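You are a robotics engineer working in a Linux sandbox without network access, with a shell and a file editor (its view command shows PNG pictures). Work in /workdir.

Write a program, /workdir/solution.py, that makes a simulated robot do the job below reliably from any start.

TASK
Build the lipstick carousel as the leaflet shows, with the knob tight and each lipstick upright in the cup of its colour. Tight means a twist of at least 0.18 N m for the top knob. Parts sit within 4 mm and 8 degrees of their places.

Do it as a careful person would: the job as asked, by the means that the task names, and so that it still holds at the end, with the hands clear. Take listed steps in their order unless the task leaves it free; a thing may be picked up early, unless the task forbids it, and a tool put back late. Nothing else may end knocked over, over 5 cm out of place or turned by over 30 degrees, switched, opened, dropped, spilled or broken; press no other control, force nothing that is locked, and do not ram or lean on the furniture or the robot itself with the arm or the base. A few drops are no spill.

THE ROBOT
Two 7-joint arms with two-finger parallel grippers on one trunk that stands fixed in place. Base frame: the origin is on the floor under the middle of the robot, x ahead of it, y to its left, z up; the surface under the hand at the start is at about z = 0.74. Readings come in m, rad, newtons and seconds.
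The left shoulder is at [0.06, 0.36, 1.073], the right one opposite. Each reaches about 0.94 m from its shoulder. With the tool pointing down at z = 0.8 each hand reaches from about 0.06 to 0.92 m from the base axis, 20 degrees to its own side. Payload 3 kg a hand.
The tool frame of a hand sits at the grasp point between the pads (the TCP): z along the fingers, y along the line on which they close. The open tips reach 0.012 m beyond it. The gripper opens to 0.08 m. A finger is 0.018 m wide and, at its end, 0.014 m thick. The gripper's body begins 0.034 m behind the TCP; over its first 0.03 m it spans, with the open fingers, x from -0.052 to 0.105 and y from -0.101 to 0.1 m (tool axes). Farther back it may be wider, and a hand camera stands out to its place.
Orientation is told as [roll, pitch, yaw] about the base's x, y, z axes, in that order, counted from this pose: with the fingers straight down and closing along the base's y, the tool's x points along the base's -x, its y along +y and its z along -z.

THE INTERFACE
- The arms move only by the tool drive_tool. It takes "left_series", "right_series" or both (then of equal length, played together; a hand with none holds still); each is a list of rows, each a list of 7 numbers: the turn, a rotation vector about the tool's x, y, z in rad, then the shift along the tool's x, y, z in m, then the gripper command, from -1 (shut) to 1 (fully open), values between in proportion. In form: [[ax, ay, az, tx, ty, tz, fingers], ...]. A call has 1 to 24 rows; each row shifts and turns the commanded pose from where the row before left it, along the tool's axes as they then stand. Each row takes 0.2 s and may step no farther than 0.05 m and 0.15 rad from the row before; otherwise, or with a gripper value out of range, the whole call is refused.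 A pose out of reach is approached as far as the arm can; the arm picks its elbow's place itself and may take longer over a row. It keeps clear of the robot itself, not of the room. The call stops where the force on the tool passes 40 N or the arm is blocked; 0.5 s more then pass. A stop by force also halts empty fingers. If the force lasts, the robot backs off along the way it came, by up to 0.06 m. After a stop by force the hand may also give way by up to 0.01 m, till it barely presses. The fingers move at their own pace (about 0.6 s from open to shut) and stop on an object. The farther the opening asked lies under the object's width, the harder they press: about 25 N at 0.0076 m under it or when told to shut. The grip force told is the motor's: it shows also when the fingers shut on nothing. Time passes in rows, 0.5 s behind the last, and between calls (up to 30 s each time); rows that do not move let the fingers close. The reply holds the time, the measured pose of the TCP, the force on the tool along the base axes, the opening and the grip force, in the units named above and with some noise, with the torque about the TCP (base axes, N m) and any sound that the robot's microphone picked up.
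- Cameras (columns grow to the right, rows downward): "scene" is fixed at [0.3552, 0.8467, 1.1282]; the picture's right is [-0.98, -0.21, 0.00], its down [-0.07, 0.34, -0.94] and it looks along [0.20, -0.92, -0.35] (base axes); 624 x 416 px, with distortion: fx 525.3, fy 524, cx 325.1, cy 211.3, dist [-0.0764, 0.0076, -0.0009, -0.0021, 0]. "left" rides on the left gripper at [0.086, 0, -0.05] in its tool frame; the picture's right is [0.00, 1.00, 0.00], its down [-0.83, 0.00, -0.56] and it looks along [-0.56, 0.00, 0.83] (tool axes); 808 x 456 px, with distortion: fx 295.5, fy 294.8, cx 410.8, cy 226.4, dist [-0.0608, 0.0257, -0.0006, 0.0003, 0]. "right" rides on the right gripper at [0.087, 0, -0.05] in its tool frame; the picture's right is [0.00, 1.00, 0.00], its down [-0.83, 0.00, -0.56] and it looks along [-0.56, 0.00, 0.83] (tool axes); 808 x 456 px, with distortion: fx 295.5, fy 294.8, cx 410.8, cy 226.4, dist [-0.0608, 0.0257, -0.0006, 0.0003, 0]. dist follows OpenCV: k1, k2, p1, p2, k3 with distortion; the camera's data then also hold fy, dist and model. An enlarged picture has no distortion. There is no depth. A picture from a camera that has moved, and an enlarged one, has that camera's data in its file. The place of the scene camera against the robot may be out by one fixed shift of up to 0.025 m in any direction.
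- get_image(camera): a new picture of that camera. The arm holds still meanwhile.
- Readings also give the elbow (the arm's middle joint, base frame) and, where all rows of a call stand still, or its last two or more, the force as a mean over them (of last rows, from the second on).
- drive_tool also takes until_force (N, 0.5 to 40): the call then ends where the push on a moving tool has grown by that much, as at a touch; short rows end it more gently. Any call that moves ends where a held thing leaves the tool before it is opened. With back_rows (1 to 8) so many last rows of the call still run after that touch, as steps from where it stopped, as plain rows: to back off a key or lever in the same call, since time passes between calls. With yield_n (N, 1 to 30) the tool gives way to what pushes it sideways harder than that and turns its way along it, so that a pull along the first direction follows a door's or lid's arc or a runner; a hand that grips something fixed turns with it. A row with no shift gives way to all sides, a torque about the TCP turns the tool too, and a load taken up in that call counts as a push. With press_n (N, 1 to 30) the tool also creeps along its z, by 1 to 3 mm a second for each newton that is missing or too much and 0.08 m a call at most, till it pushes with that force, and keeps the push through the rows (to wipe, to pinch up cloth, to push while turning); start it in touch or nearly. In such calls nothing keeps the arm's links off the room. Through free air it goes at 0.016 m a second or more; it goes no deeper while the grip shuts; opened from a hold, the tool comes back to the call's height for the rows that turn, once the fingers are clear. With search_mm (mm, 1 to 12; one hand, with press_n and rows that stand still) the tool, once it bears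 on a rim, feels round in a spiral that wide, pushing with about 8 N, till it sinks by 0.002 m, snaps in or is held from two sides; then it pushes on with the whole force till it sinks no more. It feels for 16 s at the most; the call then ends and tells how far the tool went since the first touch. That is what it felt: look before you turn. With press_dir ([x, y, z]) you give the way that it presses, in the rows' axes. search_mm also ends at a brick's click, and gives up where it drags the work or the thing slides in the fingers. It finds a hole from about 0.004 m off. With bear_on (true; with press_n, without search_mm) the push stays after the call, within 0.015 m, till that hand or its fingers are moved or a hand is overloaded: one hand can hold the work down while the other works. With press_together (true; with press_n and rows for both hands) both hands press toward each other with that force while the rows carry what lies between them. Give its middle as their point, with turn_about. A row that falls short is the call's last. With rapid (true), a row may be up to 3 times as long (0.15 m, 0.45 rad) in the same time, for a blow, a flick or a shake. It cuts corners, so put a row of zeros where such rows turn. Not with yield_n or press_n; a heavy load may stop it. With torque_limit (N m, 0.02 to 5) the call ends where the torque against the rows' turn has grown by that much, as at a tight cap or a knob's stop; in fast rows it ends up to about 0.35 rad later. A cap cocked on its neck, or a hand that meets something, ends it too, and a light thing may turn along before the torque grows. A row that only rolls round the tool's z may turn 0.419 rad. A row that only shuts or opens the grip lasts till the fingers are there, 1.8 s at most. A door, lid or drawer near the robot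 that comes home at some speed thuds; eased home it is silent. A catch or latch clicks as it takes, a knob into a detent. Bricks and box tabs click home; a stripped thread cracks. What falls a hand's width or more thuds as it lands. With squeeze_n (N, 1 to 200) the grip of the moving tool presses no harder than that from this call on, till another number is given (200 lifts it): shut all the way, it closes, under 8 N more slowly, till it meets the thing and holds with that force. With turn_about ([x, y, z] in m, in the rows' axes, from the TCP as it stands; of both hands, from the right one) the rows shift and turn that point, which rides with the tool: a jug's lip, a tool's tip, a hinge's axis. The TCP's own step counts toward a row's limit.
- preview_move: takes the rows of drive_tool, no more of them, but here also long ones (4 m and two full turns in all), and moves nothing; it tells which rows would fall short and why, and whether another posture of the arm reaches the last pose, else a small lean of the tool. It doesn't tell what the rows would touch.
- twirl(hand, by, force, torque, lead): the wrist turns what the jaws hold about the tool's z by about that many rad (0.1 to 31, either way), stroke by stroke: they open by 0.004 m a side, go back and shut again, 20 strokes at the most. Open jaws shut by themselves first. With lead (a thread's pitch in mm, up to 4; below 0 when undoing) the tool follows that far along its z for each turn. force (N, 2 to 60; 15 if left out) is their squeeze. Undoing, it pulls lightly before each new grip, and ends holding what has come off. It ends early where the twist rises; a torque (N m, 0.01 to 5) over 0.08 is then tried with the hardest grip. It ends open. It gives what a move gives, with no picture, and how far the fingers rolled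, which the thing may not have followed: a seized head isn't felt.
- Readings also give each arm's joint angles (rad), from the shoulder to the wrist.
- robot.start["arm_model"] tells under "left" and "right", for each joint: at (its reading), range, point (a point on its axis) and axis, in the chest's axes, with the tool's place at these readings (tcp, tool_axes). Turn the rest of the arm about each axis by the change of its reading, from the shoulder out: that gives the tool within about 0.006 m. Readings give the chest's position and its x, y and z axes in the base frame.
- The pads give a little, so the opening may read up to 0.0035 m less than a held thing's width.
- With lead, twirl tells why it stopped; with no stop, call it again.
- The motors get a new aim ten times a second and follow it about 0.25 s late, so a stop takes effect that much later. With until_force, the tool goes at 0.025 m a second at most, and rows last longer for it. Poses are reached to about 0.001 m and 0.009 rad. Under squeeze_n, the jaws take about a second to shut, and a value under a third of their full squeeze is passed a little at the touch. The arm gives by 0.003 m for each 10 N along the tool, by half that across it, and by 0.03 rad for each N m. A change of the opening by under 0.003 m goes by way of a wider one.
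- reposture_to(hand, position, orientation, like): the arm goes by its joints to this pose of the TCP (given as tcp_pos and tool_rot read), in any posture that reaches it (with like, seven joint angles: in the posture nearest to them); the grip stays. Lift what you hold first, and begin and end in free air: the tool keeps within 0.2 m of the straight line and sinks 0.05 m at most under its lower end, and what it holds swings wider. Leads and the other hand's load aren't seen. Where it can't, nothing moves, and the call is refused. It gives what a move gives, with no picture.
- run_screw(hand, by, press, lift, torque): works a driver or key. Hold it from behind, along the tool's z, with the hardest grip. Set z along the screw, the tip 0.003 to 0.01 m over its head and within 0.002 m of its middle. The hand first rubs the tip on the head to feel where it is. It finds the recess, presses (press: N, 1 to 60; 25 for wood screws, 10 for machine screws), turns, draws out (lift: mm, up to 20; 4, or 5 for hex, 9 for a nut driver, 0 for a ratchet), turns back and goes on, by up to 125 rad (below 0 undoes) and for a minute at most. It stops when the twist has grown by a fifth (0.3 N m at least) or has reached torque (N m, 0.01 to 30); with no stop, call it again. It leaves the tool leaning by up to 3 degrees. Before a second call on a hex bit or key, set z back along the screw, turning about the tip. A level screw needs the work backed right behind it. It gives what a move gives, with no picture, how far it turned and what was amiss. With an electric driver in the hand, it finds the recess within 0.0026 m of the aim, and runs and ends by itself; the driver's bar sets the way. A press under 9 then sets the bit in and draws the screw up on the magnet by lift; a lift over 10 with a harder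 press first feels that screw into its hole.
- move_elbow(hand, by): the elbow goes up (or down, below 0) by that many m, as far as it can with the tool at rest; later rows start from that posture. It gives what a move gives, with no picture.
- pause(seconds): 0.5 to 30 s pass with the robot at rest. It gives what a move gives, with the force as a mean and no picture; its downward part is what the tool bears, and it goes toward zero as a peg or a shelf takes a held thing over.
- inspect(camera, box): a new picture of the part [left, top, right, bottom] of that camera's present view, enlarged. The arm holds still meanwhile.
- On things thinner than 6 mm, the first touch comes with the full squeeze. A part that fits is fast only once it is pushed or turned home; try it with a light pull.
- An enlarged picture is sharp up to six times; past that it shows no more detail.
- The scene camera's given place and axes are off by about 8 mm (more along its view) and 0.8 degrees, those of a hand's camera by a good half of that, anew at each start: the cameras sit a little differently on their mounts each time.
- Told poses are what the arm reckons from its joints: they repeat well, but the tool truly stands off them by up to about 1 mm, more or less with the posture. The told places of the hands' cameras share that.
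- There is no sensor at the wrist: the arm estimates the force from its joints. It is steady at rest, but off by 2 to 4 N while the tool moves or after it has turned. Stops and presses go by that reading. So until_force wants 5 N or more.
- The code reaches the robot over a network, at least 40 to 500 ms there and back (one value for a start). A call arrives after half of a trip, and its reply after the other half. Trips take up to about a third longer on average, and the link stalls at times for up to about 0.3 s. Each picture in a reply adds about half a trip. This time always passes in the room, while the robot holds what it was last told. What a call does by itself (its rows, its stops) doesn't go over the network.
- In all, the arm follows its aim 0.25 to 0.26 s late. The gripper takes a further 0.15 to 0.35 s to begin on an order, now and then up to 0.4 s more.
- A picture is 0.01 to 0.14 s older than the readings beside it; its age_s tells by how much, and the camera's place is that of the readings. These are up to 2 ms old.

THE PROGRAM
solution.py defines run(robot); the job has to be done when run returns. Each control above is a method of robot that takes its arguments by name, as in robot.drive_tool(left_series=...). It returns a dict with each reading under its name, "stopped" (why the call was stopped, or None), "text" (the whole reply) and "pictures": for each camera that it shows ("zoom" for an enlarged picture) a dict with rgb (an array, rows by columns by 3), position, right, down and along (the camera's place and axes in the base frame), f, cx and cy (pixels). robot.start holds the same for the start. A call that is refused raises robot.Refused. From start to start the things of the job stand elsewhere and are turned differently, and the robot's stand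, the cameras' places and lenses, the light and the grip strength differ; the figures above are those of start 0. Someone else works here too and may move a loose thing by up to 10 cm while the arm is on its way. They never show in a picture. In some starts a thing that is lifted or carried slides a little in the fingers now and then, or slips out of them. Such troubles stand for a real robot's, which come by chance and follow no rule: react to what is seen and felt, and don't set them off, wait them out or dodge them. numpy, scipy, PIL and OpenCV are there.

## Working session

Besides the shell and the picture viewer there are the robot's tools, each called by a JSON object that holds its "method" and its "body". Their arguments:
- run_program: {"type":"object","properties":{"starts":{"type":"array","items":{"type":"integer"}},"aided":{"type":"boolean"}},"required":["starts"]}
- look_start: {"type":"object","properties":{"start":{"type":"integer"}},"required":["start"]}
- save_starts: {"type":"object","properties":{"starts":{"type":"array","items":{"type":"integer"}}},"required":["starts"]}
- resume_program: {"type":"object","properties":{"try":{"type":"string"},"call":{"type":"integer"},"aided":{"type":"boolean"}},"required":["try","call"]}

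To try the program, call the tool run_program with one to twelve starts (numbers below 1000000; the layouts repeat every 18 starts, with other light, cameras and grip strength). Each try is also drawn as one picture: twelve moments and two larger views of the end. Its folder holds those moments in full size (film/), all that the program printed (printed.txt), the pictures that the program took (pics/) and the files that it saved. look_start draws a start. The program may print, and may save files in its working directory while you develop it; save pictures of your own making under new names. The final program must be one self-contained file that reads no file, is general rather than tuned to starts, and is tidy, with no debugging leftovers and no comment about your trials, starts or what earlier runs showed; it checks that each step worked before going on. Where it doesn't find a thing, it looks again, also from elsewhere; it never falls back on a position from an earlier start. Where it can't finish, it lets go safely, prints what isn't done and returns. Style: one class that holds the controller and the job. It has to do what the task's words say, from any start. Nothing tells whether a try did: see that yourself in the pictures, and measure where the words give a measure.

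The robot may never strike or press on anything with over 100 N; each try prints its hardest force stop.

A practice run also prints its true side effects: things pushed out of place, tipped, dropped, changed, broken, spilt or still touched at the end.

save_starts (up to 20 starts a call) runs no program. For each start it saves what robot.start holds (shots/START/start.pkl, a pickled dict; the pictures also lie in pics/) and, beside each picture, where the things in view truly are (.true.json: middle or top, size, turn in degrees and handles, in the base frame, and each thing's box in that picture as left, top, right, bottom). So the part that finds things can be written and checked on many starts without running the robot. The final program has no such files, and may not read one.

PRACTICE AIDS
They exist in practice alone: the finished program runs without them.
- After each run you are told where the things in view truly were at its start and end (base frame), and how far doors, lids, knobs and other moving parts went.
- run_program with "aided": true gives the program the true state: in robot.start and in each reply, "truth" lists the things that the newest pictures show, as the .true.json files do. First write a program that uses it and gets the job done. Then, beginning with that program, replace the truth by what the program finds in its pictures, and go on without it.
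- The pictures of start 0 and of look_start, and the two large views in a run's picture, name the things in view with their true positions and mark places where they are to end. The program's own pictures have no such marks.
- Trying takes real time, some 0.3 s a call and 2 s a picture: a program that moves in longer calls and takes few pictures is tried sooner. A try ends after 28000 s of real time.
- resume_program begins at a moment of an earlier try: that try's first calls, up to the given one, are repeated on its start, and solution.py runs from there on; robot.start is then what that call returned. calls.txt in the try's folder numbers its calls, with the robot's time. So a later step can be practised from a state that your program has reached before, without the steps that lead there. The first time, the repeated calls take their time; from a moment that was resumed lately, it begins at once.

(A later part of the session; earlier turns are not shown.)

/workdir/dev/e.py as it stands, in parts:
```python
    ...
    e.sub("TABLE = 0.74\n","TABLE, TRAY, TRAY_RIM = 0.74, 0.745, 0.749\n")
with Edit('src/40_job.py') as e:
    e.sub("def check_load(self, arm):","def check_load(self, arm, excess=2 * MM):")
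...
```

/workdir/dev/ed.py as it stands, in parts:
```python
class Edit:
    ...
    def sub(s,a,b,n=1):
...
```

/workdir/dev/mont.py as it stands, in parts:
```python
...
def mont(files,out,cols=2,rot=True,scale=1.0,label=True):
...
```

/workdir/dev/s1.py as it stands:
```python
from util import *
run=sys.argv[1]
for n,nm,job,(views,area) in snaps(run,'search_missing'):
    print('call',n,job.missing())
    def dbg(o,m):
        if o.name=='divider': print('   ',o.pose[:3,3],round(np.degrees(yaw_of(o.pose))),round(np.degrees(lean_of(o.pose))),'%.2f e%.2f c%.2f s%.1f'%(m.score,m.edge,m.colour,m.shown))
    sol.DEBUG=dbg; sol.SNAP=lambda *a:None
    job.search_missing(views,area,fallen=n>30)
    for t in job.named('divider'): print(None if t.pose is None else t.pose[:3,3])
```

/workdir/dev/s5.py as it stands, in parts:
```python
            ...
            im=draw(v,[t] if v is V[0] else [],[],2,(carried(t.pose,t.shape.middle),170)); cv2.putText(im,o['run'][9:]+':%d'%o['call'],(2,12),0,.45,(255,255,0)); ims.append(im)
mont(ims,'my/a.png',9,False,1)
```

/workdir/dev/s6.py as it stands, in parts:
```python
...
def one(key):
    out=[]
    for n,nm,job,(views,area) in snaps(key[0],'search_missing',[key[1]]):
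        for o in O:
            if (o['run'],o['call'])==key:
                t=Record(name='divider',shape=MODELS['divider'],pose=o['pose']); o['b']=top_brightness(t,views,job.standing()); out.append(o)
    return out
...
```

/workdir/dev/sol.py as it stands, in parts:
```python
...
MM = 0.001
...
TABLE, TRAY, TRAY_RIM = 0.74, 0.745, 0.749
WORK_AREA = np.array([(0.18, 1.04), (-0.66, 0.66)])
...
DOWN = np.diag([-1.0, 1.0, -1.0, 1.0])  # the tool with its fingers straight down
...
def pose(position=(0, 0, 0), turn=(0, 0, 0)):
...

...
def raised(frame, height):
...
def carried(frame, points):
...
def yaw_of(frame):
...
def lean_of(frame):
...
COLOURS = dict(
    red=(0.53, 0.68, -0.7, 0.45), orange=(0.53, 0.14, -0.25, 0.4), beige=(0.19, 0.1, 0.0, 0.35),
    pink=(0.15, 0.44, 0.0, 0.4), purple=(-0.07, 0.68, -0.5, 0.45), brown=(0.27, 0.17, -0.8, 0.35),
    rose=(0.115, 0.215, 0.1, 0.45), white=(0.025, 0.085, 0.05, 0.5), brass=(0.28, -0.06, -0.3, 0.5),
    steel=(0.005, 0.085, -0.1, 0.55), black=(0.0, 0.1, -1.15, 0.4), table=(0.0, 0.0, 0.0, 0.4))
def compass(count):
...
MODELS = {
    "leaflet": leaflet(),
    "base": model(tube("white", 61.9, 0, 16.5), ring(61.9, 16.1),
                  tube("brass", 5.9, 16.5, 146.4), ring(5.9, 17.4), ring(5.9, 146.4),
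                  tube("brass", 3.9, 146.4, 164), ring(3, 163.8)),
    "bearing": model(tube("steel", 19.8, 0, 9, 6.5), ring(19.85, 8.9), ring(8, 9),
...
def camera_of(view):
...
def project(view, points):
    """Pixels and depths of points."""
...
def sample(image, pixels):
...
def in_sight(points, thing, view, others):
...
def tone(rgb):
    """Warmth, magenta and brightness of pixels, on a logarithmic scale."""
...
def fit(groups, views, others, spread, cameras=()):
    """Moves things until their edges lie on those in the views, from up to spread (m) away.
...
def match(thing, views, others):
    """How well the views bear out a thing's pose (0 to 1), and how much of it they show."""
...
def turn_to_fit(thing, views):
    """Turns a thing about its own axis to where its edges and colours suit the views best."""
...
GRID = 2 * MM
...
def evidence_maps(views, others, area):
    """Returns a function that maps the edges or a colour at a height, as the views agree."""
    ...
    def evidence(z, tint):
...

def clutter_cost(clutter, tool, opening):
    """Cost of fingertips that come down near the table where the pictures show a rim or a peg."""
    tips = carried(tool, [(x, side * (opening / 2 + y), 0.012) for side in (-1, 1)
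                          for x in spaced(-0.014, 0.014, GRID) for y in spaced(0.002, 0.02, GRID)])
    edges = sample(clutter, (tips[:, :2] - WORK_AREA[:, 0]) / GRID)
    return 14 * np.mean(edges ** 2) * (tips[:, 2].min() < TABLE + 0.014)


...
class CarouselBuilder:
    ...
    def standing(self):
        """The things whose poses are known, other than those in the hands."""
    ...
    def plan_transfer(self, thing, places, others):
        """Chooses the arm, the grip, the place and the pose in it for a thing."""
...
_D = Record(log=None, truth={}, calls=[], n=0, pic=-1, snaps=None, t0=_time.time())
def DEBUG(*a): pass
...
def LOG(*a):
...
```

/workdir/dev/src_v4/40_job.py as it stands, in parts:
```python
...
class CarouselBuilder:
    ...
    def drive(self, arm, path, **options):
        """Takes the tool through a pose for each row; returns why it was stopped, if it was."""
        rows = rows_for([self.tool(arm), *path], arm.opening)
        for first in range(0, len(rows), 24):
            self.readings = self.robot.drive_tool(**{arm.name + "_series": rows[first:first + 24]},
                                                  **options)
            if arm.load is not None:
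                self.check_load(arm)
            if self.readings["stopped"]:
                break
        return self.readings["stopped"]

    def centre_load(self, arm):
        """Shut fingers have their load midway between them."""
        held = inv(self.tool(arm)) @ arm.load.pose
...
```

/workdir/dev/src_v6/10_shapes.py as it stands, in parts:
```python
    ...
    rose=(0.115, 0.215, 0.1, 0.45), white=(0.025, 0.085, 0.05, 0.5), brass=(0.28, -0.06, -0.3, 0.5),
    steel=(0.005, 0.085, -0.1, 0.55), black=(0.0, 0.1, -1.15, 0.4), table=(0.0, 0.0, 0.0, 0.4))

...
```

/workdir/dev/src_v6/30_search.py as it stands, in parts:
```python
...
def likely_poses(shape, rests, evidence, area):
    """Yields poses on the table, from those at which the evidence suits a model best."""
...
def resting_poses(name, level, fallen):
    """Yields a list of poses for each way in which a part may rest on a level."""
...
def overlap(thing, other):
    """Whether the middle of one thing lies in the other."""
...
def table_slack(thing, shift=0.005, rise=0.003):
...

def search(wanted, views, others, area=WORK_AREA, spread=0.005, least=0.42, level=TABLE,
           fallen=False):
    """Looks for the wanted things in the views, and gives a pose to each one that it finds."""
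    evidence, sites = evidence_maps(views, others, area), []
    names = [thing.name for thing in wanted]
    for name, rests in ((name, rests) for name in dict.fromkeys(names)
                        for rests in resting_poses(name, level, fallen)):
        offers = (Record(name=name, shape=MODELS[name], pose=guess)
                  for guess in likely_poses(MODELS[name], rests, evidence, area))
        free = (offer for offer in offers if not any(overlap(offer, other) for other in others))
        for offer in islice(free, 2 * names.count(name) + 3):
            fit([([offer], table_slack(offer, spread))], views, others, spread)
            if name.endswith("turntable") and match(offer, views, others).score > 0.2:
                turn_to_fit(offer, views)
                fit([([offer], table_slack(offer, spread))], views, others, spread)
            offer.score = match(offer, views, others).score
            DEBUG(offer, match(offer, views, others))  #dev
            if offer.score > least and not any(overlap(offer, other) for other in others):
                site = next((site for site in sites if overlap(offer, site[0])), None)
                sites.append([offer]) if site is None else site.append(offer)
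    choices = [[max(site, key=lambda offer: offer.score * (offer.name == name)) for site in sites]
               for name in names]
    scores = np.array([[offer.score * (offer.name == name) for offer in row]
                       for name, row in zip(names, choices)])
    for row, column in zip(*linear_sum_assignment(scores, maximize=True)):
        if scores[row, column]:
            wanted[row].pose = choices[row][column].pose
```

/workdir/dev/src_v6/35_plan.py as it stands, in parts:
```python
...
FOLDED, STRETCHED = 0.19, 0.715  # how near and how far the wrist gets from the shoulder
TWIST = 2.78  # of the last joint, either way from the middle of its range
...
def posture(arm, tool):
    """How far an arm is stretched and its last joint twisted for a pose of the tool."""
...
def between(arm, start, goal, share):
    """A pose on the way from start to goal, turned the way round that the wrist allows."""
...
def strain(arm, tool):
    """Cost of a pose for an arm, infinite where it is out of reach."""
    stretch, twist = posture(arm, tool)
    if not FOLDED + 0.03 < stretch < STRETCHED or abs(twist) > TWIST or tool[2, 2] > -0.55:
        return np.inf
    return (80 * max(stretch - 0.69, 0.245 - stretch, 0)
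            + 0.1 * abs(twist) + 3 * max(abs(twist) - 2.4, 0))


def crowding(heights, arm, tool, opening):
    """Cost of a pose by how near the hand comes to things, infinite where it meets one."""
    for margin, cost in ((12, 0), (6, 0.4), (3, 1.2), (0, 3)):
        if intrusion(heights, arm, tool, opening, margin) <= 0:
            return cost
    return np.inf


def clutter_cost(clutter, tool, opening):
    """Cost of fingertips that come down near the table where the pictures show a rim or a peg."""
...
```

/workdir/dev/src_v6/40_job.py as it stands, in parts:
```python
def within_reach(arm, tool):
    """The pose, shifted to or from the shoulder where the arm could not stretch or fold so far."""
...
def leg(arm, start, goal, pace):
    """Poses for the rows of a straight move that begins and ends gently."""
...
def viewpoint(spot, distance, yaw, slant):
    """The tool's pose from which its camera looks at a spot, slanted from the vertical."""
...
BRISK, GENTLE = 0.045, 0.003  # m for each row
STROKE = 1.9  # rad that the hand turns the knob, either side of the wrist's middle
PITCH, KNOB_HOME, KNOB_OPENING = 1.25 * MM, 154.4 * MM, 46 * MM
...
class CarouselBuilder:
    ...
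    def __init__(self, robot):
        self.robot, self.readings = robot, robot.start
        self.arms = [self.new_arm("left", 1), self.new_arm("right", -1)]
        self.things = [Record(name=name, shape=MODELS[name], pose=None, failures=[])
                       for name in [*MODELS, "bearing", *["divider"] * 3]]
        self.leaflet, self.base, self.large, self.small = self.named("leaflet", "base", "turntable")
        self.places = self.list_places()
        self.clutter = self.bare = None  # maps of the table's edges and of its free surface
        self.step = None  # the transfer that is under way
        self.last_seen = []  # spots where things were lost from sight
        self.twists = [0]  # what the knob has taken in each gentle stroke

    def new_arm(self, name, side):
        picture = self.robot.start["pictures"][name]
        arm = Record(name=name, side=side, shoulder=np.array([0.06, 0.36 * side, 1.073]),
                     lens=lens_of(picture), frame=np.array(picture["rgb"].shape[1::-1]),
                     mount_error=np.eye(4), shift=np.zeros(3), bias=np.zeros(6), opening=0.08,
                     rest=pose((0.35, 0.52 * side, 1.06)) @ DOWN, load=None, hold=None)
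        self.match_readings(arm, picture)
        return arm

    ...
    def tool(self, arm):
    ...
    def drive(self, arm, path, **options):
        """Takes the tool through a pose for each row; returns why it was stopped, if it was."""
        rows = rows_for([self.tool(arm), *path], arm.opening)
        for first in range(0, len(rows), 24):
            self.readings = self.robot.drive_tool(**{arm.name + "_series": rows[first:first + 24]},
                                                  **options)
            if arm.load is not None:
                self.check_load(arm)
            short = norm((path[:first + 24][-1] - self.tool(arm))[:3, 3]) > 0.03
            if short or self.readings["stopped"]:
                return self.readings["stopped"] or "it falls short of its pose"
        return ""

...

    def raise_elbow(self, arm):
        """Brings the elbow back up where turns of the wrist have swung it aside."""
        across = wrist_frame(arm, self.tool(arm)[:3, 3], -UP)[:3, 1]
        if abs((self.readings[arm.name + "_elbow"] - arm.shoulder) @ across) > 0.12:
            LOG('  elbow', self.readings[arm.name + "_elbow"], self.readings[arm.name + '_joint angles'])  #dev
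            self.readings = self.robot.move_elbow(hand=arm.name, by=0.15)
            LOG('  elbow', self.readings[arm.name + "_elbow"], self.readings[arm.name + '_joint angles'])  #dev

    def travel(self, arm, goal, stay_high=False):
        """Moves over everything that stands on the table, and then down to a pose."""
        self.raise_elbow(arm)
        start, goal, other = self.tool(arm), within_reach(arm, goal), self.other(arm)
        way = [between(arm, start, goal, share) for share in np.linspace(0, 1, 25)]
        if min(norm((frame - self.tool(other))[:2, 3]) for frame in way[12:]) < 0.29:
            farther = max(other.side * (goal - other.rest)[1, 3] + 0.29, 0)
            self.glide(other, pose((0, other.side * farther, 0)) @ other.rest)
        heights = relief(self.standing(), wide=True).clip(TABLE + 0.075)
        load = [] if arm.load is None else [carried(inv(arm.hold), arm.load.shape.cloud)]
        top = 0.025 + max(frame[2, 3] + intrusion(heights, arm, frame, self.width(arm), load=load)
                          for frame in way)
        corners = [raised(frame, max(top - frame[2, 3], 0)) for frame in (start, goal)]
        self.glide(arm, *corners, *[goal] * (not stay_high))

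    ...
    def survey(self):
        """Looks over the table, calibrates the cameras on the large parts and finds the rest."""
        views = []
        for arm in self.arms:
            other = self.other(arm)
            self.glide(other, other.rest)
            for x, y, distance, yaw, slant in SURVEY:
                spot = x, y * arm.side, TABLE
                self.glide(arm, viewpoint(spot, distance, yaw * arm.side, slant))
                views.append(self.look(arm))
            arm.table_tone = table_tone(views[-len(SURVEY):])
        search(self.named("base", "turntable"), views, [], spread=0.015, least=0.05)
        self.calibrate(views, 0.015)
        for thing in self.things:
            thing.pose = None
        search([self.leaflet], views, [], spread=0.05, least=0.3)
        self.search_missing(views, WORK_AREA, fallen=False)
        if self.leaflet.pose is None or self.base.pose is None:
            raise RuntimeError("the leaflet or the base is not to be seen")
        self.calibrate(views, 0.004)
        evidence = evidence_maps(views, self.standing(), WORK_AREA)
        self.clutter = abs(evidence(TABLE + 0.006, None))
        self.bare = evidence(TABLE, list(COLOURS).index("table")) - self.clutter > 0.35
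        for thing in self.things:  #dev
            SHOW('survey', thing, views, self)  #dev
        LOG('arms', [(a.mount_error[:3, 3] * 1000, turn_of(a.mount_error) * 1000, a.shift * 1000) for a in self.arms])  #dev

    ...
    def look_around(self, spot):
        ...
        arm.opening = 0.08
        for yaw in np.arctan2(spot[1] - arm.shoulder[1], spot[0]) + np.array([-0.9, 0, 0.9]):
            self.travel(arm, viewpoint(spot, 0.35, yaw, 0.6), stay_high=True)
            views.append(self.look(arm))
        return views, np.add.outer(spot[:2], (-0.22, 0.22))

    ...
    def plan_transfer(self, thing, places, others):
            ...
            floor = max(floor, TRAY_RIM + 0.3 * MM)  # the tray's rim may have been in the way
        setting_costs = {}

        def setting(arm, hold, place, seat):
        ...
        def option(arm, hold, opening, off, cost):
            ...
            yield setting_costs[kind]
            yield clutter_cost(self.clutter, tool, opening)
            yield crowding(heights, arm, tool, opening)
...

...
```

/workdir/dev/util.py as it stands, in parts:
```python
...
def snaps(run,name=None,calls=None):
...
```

```bash
cd /workdir/dev && python - <<'E'
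from ed import Edit
with Edit('src/30_search.py') as e:
    e.sub('''def search(wanted,''','''def highlight(thing, views, others):
    """How much brighter a thing's top is than what lies round it."""
    points = carried(thing.pose, thing.shape.cloud)
    top = points[points[:, 2] > points[:, 2].max() - MM]
    around = top.mean(0) + 1.1 * thing.shape.size * np.c_[compass(40), np.zeros(40)]
    gains = []
    for view in views:
        inner, outer = (tone(sample(view.rgb, project(view, spots)[0]))
                        [in_sight(spots, thing, view, others), 2] for spots in (top, around))
        if min(len(inner), len(outer)) > 10:
            gains.append(np.percentile(inner, 75) - np.median(outer))
    return np.median(gains or 0)


def examined(name, guess, views, others, spread):
    """A thing of this name, fitted to the views from a guess, and scored."""
    offer = Record(name=name, shape=MODELS[name], pose=guess)
    fit([([offer], table_slack(offer, spread))], views, others, spread)
    if name.endswith("turntable") and match(offer, views, others).score > 0.2:
        turn_to_fit(offer, views)
        fit([([offer], table_slack(offer, spread))], views, others, spread)
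    offer.score = match(offer, views, others).score
    if name == "divider":  # a tray's rim has like edges, but does not stand out as bright
        offer.score *= np.interp(highlight(offer, views, others), (0, 0.35), (0.5, 1.15))
    DEBUG(offer, Record(**{**vars(match(offer, views, others)), 'score': offer.score}))  #dev
    return offer


def search(wanted,''')
    e.between('''    names = [thing.name for thing in wanted]
''','''                site = next(''','''    names = [thing.name for thing in wanted]

    def is_free(name, frame):
        return not any(overlap(Record(shape=MODELS[name], pose=frame), other) for other in others)

    for name, rests in ((name, rests) for name in dict.fromkeys(names)
                        for rests in resting_poses(name, level, fallen)):
        guesses = (guess for guess in likely_poses(MODELS[name], rests, evidence, area)
                   if is_free(name, guess))
        for guess in islice(guesses, 2 * names.count(name) + 3):
            offer = max((examined(name, raised(guess, floor - TABLE), views, others, spread)
                         for floor in (TABLE, TRAY)), key=lambda offer: offer.score)
            if offer.score > least and is_free(name, offer.pose):
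''')
with Edit('src/35_plan.py') as e:
    e.between('''    stretch, twist = posture(arm, tool)
    if not FOLDED''','''

def crowding''','''    stretch, twist = posture(arm, tool)
    twist = abs(twist) + 15 * max(0.245 - stretch, 0)  # a tight fold turns the forearm aside
    if not FOLDED + 0.03 < stretch < STRETCHED or twist > TWIST or tool[2, 2] > -0.55:
        return np.inf
    return 80 * max(stretch - 0.69, 0.245 - stretch, 0) + 0.1 * twist + 3 * max(twist - 2.4, 0)
''')
with Edit('src/40_job.py') as e:
    e.sub('''rest=pose((0.35, 0.52 * side, 1.06)) @ DOWN, load=None, hold=None)''','''rest=pose((0.35, 0.52 * side, 1.06)) @ DOWN, load=None, hold=None, stuck=False)''')
    e.sub('''            short = norm((path[:first + 24][-1] - self.tool(arm))[:3, 3]) > 0.03
            if short or self.readings["stopped"]:
                return self.readings["stopped"] or "it falls short of its pose"
''','''            if self.readings["stopped"]:
                return self.readings["stopped"]
            if norm((path[:first + 24][-1] - self.tool(arm))[:3, 3]) > 0.03:
                arm.stuck = True
                return "it falls short of its pose"
''')
    e.sub('''    def raise_elbow(self, arm):''','''    def unwind(self, arm):
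        """Lifts an arm that is stuck or has wound up its shoulder, and gives it a fresh posture."""
        angles, start = arm.name + "_joint angles", self.tool(arm)
        if arm.stuck or (arm.load is None and abs(self.readings[angles][2]) > 2):
            LOG('  unwind', arm.name, arm.stuck, start[:3, 3], self.readings[angles], self.readings['t'])  #dev
            high = within_reach(arm, raised(start, CEILING - start[2, 3]))
            self.drive(arm, [within_reach(arm, frame) for frame in leg(arm, start, high, BRISK)])
            arm.stuck = False
            if self.tool(arm)[2, 3] > CEILING - 0.1:
                with suppress(self.robot.Refused):
                    self.readings = self.robot.reposture_to(
                        hand=arm.name, position=[0.45, 0.5 * arm.side, CEILING],
                        orientation=[0, 0, 0], like=list(self.robot.start[angles]))
            LOG('  unwind', self.tool(arm)[:3, 3], self.readings[angles], self.readings['t'])  #dev

    def raise_elbow(self, arm):''')
    e.sub('''        self.raise_elbow(arm)
        start, goal, other''','''        self.unwind(arm)
        self.raise_elbow(arm)
        start, goal, other''')
    e.sub('''STROKE = 1.9''','''CEILING = 1.12  # a height at which a hand may swing without meeting anything
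STROKE = 1.9''')
    e.sub('''            self.travel(arm, viewpoint(spot, 0.35, yaw, 0.6), stay_high=True)
''','''            tools = {slant: viewpoint(spot, 0.35, yaw, slant) for slant in (0.6, 0.45, 0.3, 0.15)}
            easiest = min(tools, key=lambda slant: strain(arm, tools[slant]) - slant)
            self.travel(arm, tools[easiest], stay_high=True)
''')
    e.sub('''        for arm in self.arms:
            if arm.load is not None:
                self.set_down''','''        for arm in self.arms:
            self.unwind(arm)
            if arm.load is not None:
                self.set_down''')
    e.sub('''yield clutter_cost(self.clutter, tool, opening)''','''yield clutter_cost(self.clutter, tool, opening) * (1 + 2 * len(thing.failures))''')
E
cd .. && ./build.sh && git diff 2>/dev/null; diff dev/src_v6/30_search.py src/30_search.py | tail -40; diff dev/src_v6/35_plan.py src/35_plan.py; time python dev/s1.py 026_start231; cat dev/fake.py; for r in 026_start218 026_start221; do sh dev/lg.sh $r | grep -B6 -A1 "SETBACK" | grep -E "==|lower|SETB" | cut -c1-150; done
```

```text
> 
> 
> def examined(name, guess, views, others, spread):
>     """A thing of this name, fitted to the views from a guess, and scored."""
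>     offer = Record(name=name, shape=MODELS[name], pose=guess)
>     fit([([offer], table_slack(offer, spread))], views, others, spread)
>     if name.endswith("turntable") and match(offer, views, others).score > 0.2:
>         turn_to_fit(offer, views)
>         fit([([offer], table_slack(offer, spread))], views, others, spread)
>     offer.score = match(offer, views, others).score
>     if name == "divider":  # a tray's rim has like edges, but does not stand out as bright
>         offer.score *= np.interp(highlight(offer, views, others), (0, 0.35), (0.5, 1.15))
>     DEBUG(offer, Record(**{**vars(match(offer, views, others)), 'score': offer.score}))  #dev
>     return offer
> 
> 
128a157,160
> 
>     def is_free(name, frame):
>         return not any(overlap(Record(shape=MODELS[name], pose=frame), other) for other in others)
> 
131,141c163,168
<         offers = (Record(name=name, shape=MODELS[name], pose=guess)
<                   for guess in likely_poses(MODELS[name], rests, evidence, area))
<         free = (offer for offer in offers if not any(overlap(offer, other) for other in others))
<         for offer in islice(free, 2 * names.count(name) + 3):
<             fit([([offer], table_slack(offer, spread))], views, others, spread)
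<             if name.endswith("turntable") and match(offer, views, others).score > 0.2:
<                 turn_to_fit(offer, views)
<                 fit([([offer], table_slack(offer, spread))], views, others, spread)
<             offer.score = match(offer, views, others).score
<             DEBUG(offer, match(offer, views, others))  #dev
<             if offer.score > least and not any(overlap(offer, other) for other in others):
---
>         guesses = (guess for guess in likely_poses(MODELS[name], rests, evidence, area)
>                    if is_free(name, guess))
>         for guess in islice(guesses, 2 * names.count(name) + 3):
>             offer = max((examined(name, raised(guess, floor - TABLE), views, others, spread)
>                          for floor in (TABLE, TRAY)), key=lambda offer: offer.score)
>             if offer.score > least and is_free(name, offer.pose):
66c66,67
<     if not FOLDED + 0.03 < stretch < STRETCHED or abs(twist) > TWIST or tool[2, 2] > -0.55:
---
>     twist = abs(twist) + 15 * max(0.245 - stretch, 0)  # a tight fold turns the forearm aside
>     if not FOLDED + 0.03 < stretch < STRETCHED or twist > TWIST or tool[2, 2] > -0.55:
68,69c69
<     return (80 * max(stretch - 0.69, 0.245 - stretch, 0)
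<             + 0.1 * abs(twist) + 3 * max(abs(twist) - 2.4, 0))
---
>     return 80 * max(stretch - 0.69, 0.245 - stretch, 0) + 0.1 * twist + 3 * max(twist - 2.4, 0)
call 26 ['base', 'bearing', 'large turntable', 'divider', 'sleeve', 'small turntable', 'washer', 'knob', 'red lipstick', 'orange lipstick', 'beige lipstick', 'pink lipstick', 'purple lipstick', 'brown lipstick', 'bearing', 'divider', 'divider', 'divider']
    [ 0.456 -0.379  0.745] 90 0 0.64 e0.69 c0.65 s5.7
    [ 0.456 -0.379  0.745] 90 0 0.64 e0.69 c0.66 s5.7
    [ 0.342 -0.379  0.745] 89 0 0.60 e0.73 c0.50 s4.4
    [ 0.342 -0.379  0.745] 89 0 0.60 e0.73 c0.51 s4.4
    [ 0.38  -0.379  0.745] 91 0 0.59 e0.71 c0.52 s4.8
    [ 0.38  -0.379  0.745] 90 0 0.59 e0.72 c0.51 s4.8
    [ 0.415 -0.376  0.739] 91 0 0.48 e0.52 c0.66 s5.2
    [ 0.417 -0.377  0.744] 92 0 0.56 e0.61 c0.64 s5.1
    [ 0.342 -0.355  0.745] 88 0 0.44 e0.47 c0.66 s4.9
    [ 0.342 -0.355  0.745] 88 0 0.43 e0.46 c0.66 s4.9
    [ 0.456 -0.354  0.744] 90 0 0.44 e0.43 c0.80 s5.7
    [ 0.456 -0.356  0.745] 90 0 0.46 e0.45 c0.79 s5.8
    [ 0.38  -0.35   0.744] 91 0 0.34 e0.37 c0.65 s5.0
    [ 0.38  -0.351  0.745] 91 0 0.34 e0.38 c0.62 s5.0
    [0.338 0.273 0.741] 90 0 0.22 e0.50 c0.76 s4.1
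    [0.338 0.273 0.743] 90 0 0.21 e0.50 c0.70 s4.1
    [ 0.341 -0.394  0.739] 89 0 0.36 e0.41 c0.57 s4.3
    [ 0.341 -0.394  0.744] 90 0 0.38 e0.43 c0.58 s4.2
    [0.77 0.12 0.74] 87 0 0.12 e0.15 c0.77 s2.2
    [0.769 0.119 0.745] 87 0 0.07 e0.17 c0.79 s2.1
    [0.338 0.253 0.737] 91 0 0.21 e0.49 c0.77 s4.5
    [0.338 0.254 0.744] 91 0 0.20 e0.48 c0.69 s4.6
[ 0.417 -0.377  0.744]
[ 0.342 -0.379  0.745]
[ 0.456 -0.379  0.745]
[ 0.38  -0.379  0.745]
call 84 ['divider']
    [0.319 0.236 0.735] 92 0 0.10 e0.31 c0.46 s2.5
    [0.318 0.236 0.737] 93 0 0.10 e0.30 c0.43 s2.5
    [0.318 0.296 0.735] 98 0 0.09 e0.27 c0.47 s2.5
    [0.316 0.296 0.737] 92 0 0.12 e0.34 c0.47 s2.3
    [0.318 0.263 0.735] 93 0 0.10 e0.29 c0.47 s2.5
    [0.317 0.264 0.737] 93 0 0.09 e0.27 c0.46 s2.5
    [0.133 0.446 0.741] 5 0 0.32 e0.61 c0.68 s0.8
    [0.133 0.442 0.744] 5 0 0.32 e0.60 c0.67 s0.8
    [0.32  0.321 0.734] 93 0 0.12 e0.32 c0.55 s2.3
    [0.319 0.324 0.736] 93 0 0.12 e0.32 c0.53 s2.3
    [0.373 0.355 0.744] -88 90 0.26 e0.52 c0.94 s2.4
    [0.376 0.355 0.744] -87 90 0.24 e0.49 c0.94 s2.4
    [0.381 0.192 0.741] -85 90 0.24 e0.45 c0.94 s2.4
    [0.378 0.191 0.748] -87 90 0.24 e0.47 c0.92 s2.4
    [0.368 0.193 0.745] 2 90 0.22 e0.45 c0.92 s2.2
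    [0.368 0.193 0.745] 2 90 0.22 e0.45 c0.93 s2.2
    [0.378 0.223 0.744] -87 90 0.18 e0.36 c0.94 s2.4
    [0.378 0.224 0.746] -90 90 0.17 e0.33 c0.94 s2.4
    [0.355 0.351 0.74 ] -178 90 0.23 e0.47 c0.92 s2.1
    [0.355 0.351 0.741] -178 90 0.22 e0.47 c0.92 s2.1
None
[ 0.342 -0.378  0.745]
[ 0.456 -0.379  0.745]
[ 0.38  -0.379  0.745]
"kinematic stand-in that checks the program's flow; vision is stubbed with stored poses"
from util import *
det=pickle.load(open('my/det.pkl','rb'))
class Fake:
    replaying=True
    class Refused(Exception): pass
    def __init__(s):
        s.start=pickle.load(open('shots/0/start.pkl','rb')); s.r=dict(s.start); s.t=0; s.pics=0
        s.T={h:pose(s.r[h+'_tcp_pos'],Rotation.from_euler('xyz',s.r[h+'_tool_rot']).as_rotvec())@DOWN for h in('left','right')}
    def rep(s,**k):
        for h,T in s.T.items(): s.r[h+'_tcp_pos']=T[:3,3].tolist(); s.r[h+'_tool_rot']=Rotation.from_matrix((T@DOWN)[:3,:3]).as_euler('xyz').tolist()
        return {**s.r,'t':round(s.t,1),'text':'','pictures':{},'stopped':None,**k}
    def drive_tool(s,**k):
        json.dumps(k)
        for h in s.T:
            rows=k.get(h+'_series')
            if rows is None: continue
            assert 1<=len(rows)<=24,len(rows)
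            for r in rows:
                roll=norm(r[:2])+norm(r[3:6])==0
                assert norm(r[:3])<=(0.419 if roll else 0.15) and norm(r[3:6])<=0.05 and abs(r[6])<=1,r
                s.T[h]=s.T[h]@pose(r[3:6],r[:3]); s.t+=.2
            w=(r[6]+1)*.04
            if w==0 and s.r[h+'_grip_force']<5: s.r[h+'_grip_width']=grip_on(s.job.step.thing).width
            elif w: s.r[h+'_grip_width']=w
            s.r[h+'_grip_force']=25*(w==0)
        s.t+=.7; s.tw=0.3*('press_n' in k)
        return s.rep(left_wrist_torque=[0,0,s.tw],right_wrist_torque=[0,0,s.tw])
    def preview_move(s,**k):
        rows=np.array(list(k.values())[0]); assert len(rows)<=24 and norm(rows[:,:3],axis=1).sum()<12 and norm(rows[:,3:6],axis=1).sum()<4; s.t+=.3; return s.rep()
    def move_elbow(s,**k): return s.rep()
    def pause(s,seconds): s.t+=seconds; return s.rep(left_wrist_torque=[0,0,s.tw],right_wrist_torque=[0,0,s.tw])
    def pic(s,c):
        C=s.T[c]@CAMERA_MOUNT; s.pics+=1; return {**s.start['pictures'][c],'position':C[:3,3],'right':C[:3,0],'down':C[:3,1],'along':C[:3,2]}
    def get_image(s,camera): return s.rep(pictures={camera:s.pic(camera)})
    def inspect(s,camera,box): json.dumps(box); assert 0<=box[0]<box[2]<=808 and 0<=box[1]<box[3]<=456,box; return s.rep(pictures={'zoom':s.pic(camera)})
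def one(f):
    robot=Fake(); robot.job=job=CarouselBuilder(robot); T=det[f][1]
    P={id(t):(p if p is not None else pose((0.925,0.333,0.74))) for t,(n,p) in zip(job.things,T)}
    def search(wanted,*a,**k):
        for t in wanted:
            if id(t) in P: t.pose=P[id(t)].copy()
    lose=job.lose
    def lose2(t): P[id(t)]=raised(t.pose,.003); lose(t)
    job.lose=lose2
    arms,V,TR=load(f)
    for n in arms: vars(arms[n]).update(vars(det[f][0][n]))
    sol.evidence_maps=lambda v,o,a: evidence_maps(V,o,a)
    sol.search=search; sol.fit=sol.turn_to_fit=sol.SHOW=lambda *a,**k:None; sol.match=lambda *a:Record(score=1,shown=1,edge=1,colour=1)
    out=[]
    sol.LOG=lambda *a: out.append(' '.join(map(sol._fmt,a))) if a[0] in('==','SETBACK','corner','  swing') else None
    t0=time.time(); job.build(); print(f'--- layout {num(f)%18} t={robot.t:.0f} pics={robot.pics} cpu={time.time()-t0:.0f}\n'+'\n'.join(l for l in out if len(sys.argv)==2 or 'ASIDE' in l or l[0]=='c' and float(l.split()[-1])>6 or l[0]=='=' and float(l.split('t ')[-1].split()[0])>6 or 'SETB' in l or 'swing' in l),flush=True)
if __name__=='__main__':
    from multiprocessing import Pool
    Pool(2).map(one,[f for f in FILES if len(sys.argv)<2 or str(num(f)%18) in sys.argv],1)
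185 == bearing 418.1 left 4.3 0.0536 (0.4347 1.883) [ 0. 0. -165.] 
191 lower [-0.2 0.5 7.6] STOP 5 force (-1.3 0.4 1.3)
191 SETBACK the fingers do not get down beside the bearing ((0.0536 [0.5564 0.2536 0.7610]) (0.0798 [0.4668 -0.2694 1.0299])) 433.2
205 == bearing 460.6 left 6.1 0.0536 (0.4167 0.3532) [ 12. 0. -70.] 
211 lower [0.7 0.3 6.9] STOP 5 force (-0.5 -1.5 0.1)
211 SETBACK the fingers do not get down beside the bearing ((0.0536 [0.5586 0.2536 0.7621]) (0.0798 [0.4668 -0.2695 1.0299])) 477.1
225 == bearing 503.5 left 6.4 0.0536 (0.4344 -1.521) [ 0. 0. 30.] 
231 lower [0.2 0. 7. ] STOP 4 force (-0.7 0.3 -1.7)
231 SETBACK the fingers do not get down beside the bearing ((0.0536 [0.5569 0.2540 0.7614]) (0.0798 [0.4668 -0.2693 1.0299])) 517.6
244 == bearing 544 left 8.4 0.0536 (0.4344 1.97) [ 0. 0. -170.] 
251 lower [-0.6 -0.4 6.9] STOP 4 force (-0.7 0.3 1.2)
251 SETBACK the fingers do not get down beside the bearing ((0.0536 [0.5560 0.2527 0.7607]) (0.0798 [0.4669 -0.2694 1.0299])) 566.4
234 == knob 435.1 left 1.6 0.04 (0.6356 -1.168) [ 0. 0. 10.] 
240 lower [0.5 0.2 9.6] STOP 8 force (1.6 -0.8 0.2)
240 SETBACK the fingers do not get down beside the knob ((0.04 [0.7587 0.2132 0.7636]) (0.0797 [0.6611 -0.3447 1.0313])) 446
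253 == knob 468.6 left 4.1 0.04 (0.6354 -0.9061) [ 0. 0. -5.] 
259 lower [-0.1 -0.1 9.4] STOP 9 force (-1.1 0.3 -0.6)
259 SETBACK the fingers do not get down beside the knob ((0.04 [0.7584 0.2129 0.7634]) (0.0797 [0.6611 -0.3447 1.0313])) 480.4
272 == knob 502.8 left 6 0.08 (0.6173 1.471) [ 0. 0. -140.] 
279 lower [ 0.3 -0.3 4.9] STOP 11 force (0.9 1.2 0.3)
279 SETBACK the fingers do not get down beside the knob ((0.08 [0.7436 0.2298 0.7595]) (0.0797 [0.6611 -0.3447 1.0313])) 521.4
292 == knob 543.3 left 7.1 0.04 (0.6556 -0.8173) [ 6. 0. -10.] 
298 lower [0.6 0.2 7.9] STOP 10 force (0.5 1 -0.2)
298 SETBACK the fingers do not get down beside the knob ((0.04 [0.7591 0.2132 0.7629]) (0.0797 [0.6611 -0.3447 1.0313])) 559.1
real	0m37.150s
user	0m36.753s
sys	0m0.388s
```

```bash
cd /workdir && cat > dev/m3.py <<'E'
"sequence of grips tried after failures, drawn on the clutter map and on a top view"
from util import *
import io
def one(arg):
  run,name,after=arg; ims=[]
  for n,nm,job,a in snaps(run,'search_missing'):
    views,area=a; break
  first=True
  for n,nm,job,a in snaps(run,'track'):
    sol._D.log=io.StringIO()
    if first:
      for v in views: v.arm=job.arms[v.arm.side<0]
      ev=evidence_maps(views,job.standing(),WORK_AREA); cl=abs(ev(TABLE+.006,None)); first=False
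    job.clutter=cl; st=job.step
    if n<after or st is None or a[0].load is None or st.thing.name!=name: continue
    t=st.thing; t.pose=st.origin; t.failures=[]; a[0].load=None
    u=(t.pose[:2,3]-WORK_AREA[:,0])/GRID
    for v in sorted(views,key=lambda v:norm((camera_of(v)-t.pose)[:2,3]))[:2]:
      g=GRID/4; pl=[[g,0,t.pose[0,3]-122*g],[0,g,t.pose[1,3]-122*g],[0,0,.747],[0,0,1]]
      ims.append(cv2.warpPerspective(v.rgb,v.lens@inv(camera_of(v))[:3]@pl,(244,244),flags=cv2.INTER_CUBIC|cv2.WARP_INVERSE_MAP))
    for k in range(4):
      im=cv2.getRectSubPix(np.float32(cl),(61,61),tuple(map(float,u)))
      im=np.dstack([cv2.resize(np.uint8(im.clip(0,1)*255),None,fx=4,fy=4)]*3)
      p=job.plan_transfer(t,[st.place],job.standing()); T=t.pose@p.approach; t.failures.append(T)
      for s in (-1,1):
        q=carried(T,[(x,s*(p.opening/2+y),.012) for x,y in ((-.009,0),(.009,0),(.009,.0155),(-.009,.0155))])[:,:2]
        cv2.polylines(im,[np.int32(((q-t.pose[:2,3])/GRID+30.5)*4)],True,(0,255,0),1)
      cv2.putText(im,f'{p.arm.name[0]} {p.cost:.1f} lean{np.degrees(lean_of(T@DOWN)):.0f} yaw{np.degrees(yaw_of(T@DOWN)):.0f} {p.opening*1000:.0f} c{clutter_cost(cl,T,p.opening):.1f}',(2,12),0,.4,(255,255,0))
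      ims.append(im)
    break
  return ims
from multiprocessing import Pool
ims=sum(Pool(2).map(one,[('026_start218','bearing',240),('026_start221','knob',290)],1),[])
mont(ims,'my/a.png',6,False,1)
E
time python dev/m3.py
```

```text
real	0m24.737s
user	0m37.585s
sys	0m0.294s
```

View /workdir/my/a.png

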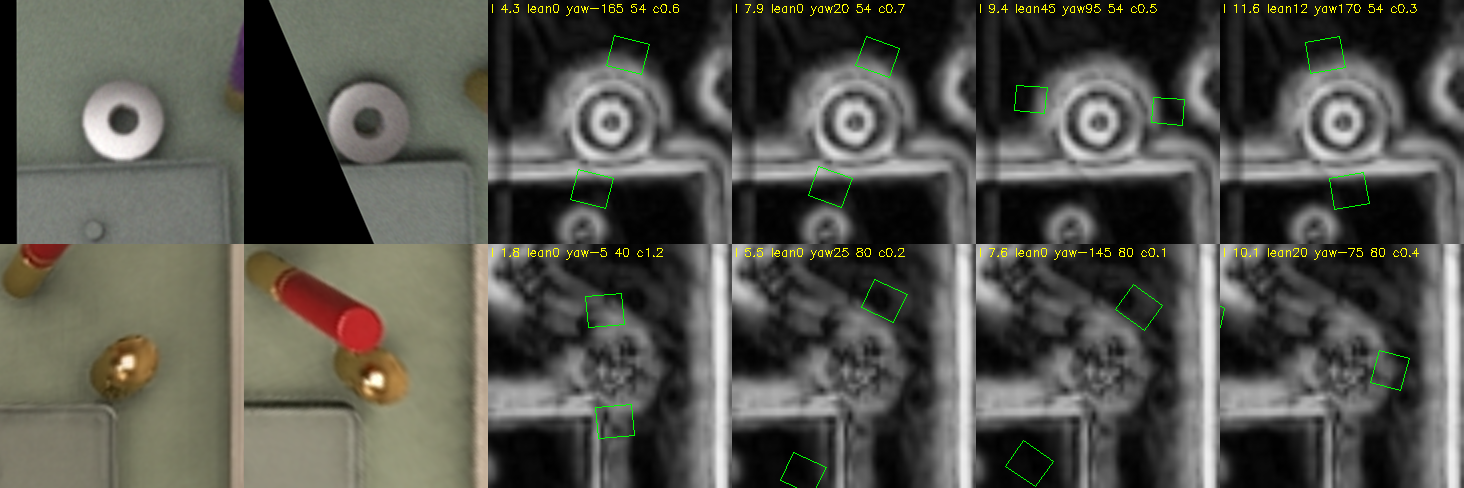

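```bash
cd /workdir && cat > dev/m4.py <<'E'
from util import *
import io
sol.COLOURS.setdefault('tray',(0.0,0.055,0.0,0.4))
def one(run):
  for n,nm,job,a in snaps(run,'search_missing'):
    views,area=a; break
  for n,nm,job,a in snaps(run,'track'):
    for v in views: v.arm=job.arms[v.arm.side<0]; v.tints=[]
    ev=evidence_maps(views,job.standing(),WORK_AREA); cl=abs(ev(TABLE+.006,None))
    tb,tr=(np.float32(ev(TABLE+.004,list(COLOURS).index(c))) for c in('table','tray'))
    d=cv2.medianBlur(tr-tb,5)
    im=np.dstack([cl.clip(0,1),(d>-0.02)*(tr>0.6)*.7,(0.5+3*d).clip(0,1)])
    return np.ascontiguousarray(np.uint8(255*im)[40:-40,20:370])
from multiprocessing import Pool
mont(Pool(2).map(one,sys.argv[1:],1),'my/a.png',5,False,1)
E
time python dev/m4.py 026_start218 026_start221 026_start224 026_start225 026_start231 026_start247 025_start201 025_start204 024_start71 024_start66
```

```text
real	0m7.595s
user	0m13.350s
sys	0m0.352s
```

View /workdir/my/a.png

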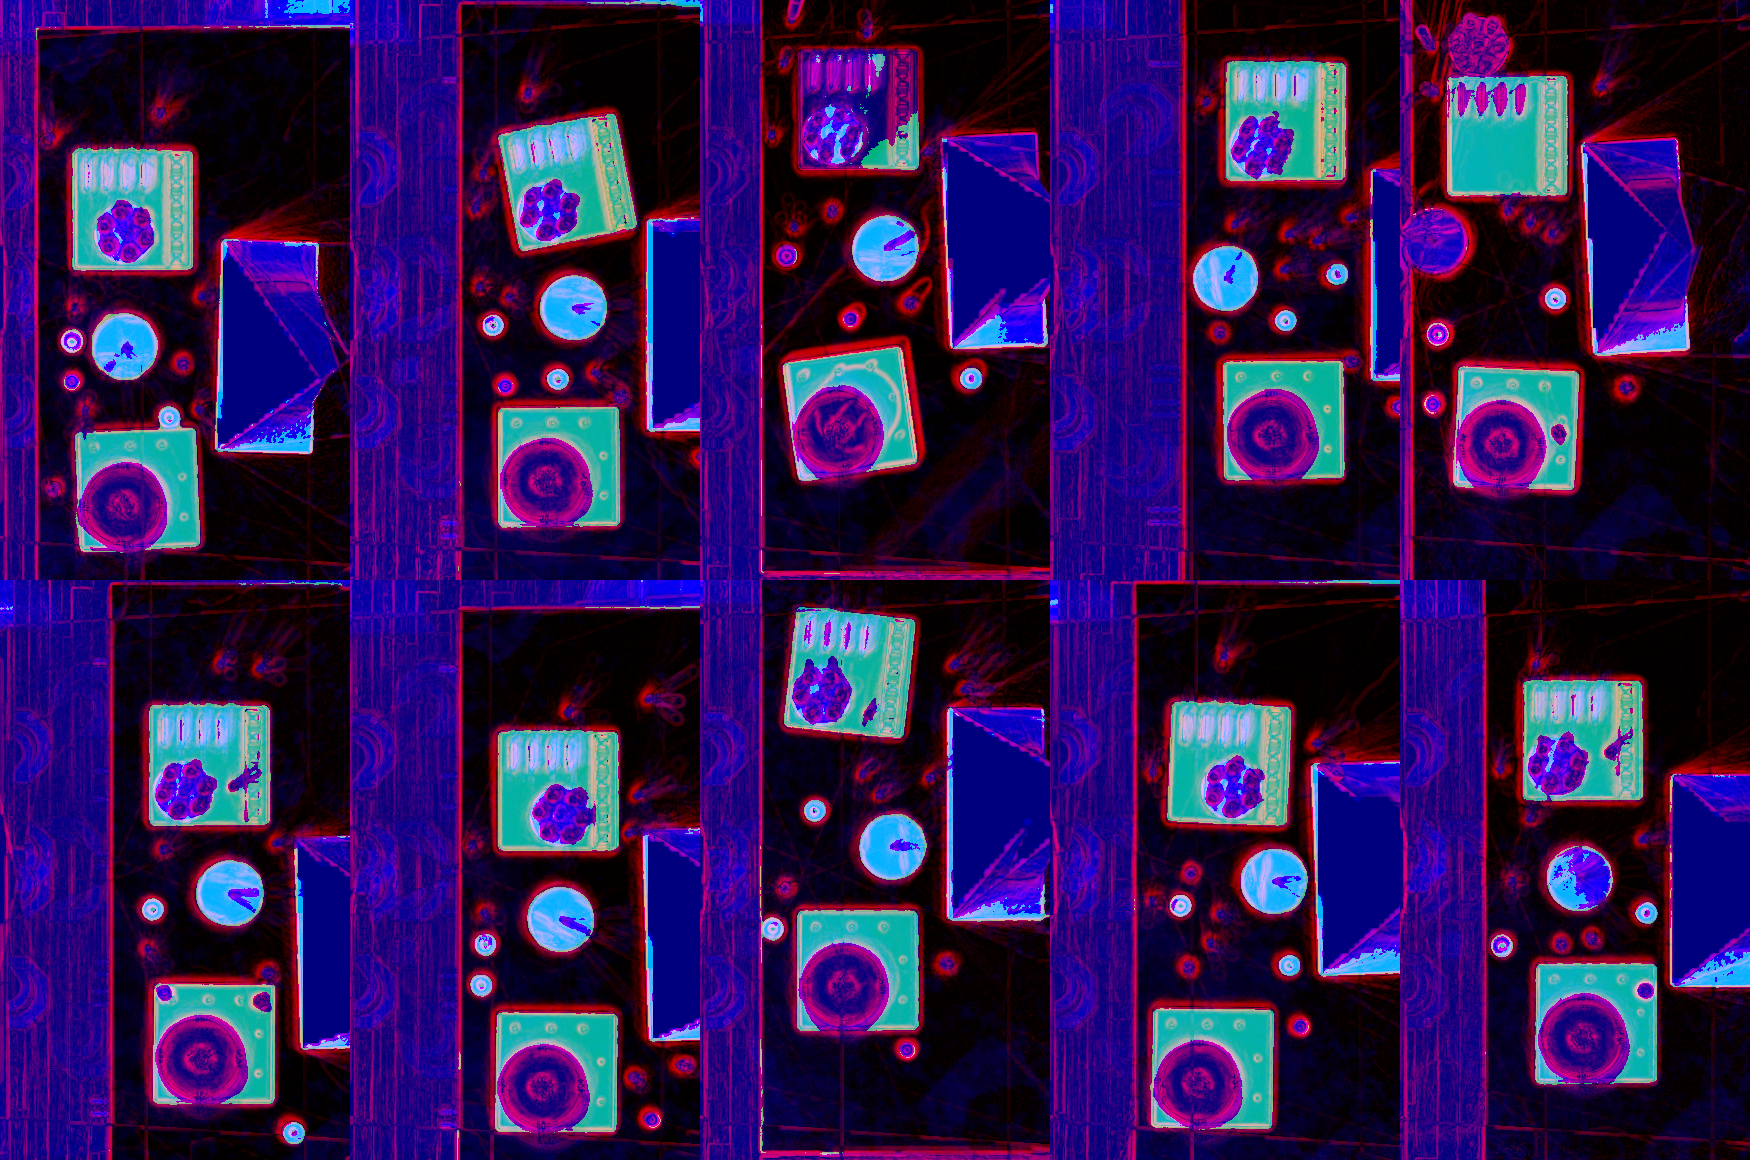

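```bash
cd /workdir/dev && python - <<'E'
from ed import Edit
with Edit('src/10_shapes.py') as e:
    e.sub('''table=(0.0, 0.0, 0.0, 0.4))''','''table=(0.0, 0.0, 0.0, 0.4),
    tray=(0.0, 0.055, 0.0, 0.4))''')
with Edit('src/40_job.py') as e:
    e.sub('''        self.clutter = self.bare = None  # maps of the table's edges and of its free surface
''','''        self.clutter = self.trays = self.bare = None  # maps of edges, trays and free surface
''')
    e.sub('''        self.clutter = abs(evidence(TABLE + 0.006, None))
        self.bare = evidence(TABLE, list(COLOURS).index("table")) - self.clutter > 0.35
''','''        table, tray = (evidence(TRAY, list(COLOURS).index(name)) for name in ("table", "tray"))
        self.clutter = abs(evidence(TRAY + MM, None))
        self.trays, self.bare = tray > np.maximum(0.97 * table, 0.3), table - self.clutter > 0.35
''')
    e.sub('''        setting_costs = {}
''','''        clutter = self.clutter + 1.5 * self.trays * (floor < TRAY - MM)
        setting_costs = {}
''')
    e.sub('''clutter_cost(self.clutter, tool, opening) * (1 + 2 * len(thing.failures))''','''clutter_cost(clutter, tool, opening)''')
E
cd .. && ./build.sh && python - <<'E'
s=open('dev/m3.py').read()
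s=s.replace("first=False\n    job.clutter=cl;","first=False\n      tb,tr=(ev(TRAY,list(COLOURS).index(c)) for c in('table','tray')); trays=tr>np.maximum(.97*tb,.3)\n    job.trays=trays; job.clutter=cl;").replace("np.float32(cl),(61","np.float32(cl+trays)/2,(61")
open('dev/m3.py','w').write(s)
E
time python dev/m3.py
```

```text
real	0m27.725s
user	0m52.962s
sys	0m0.320s
```

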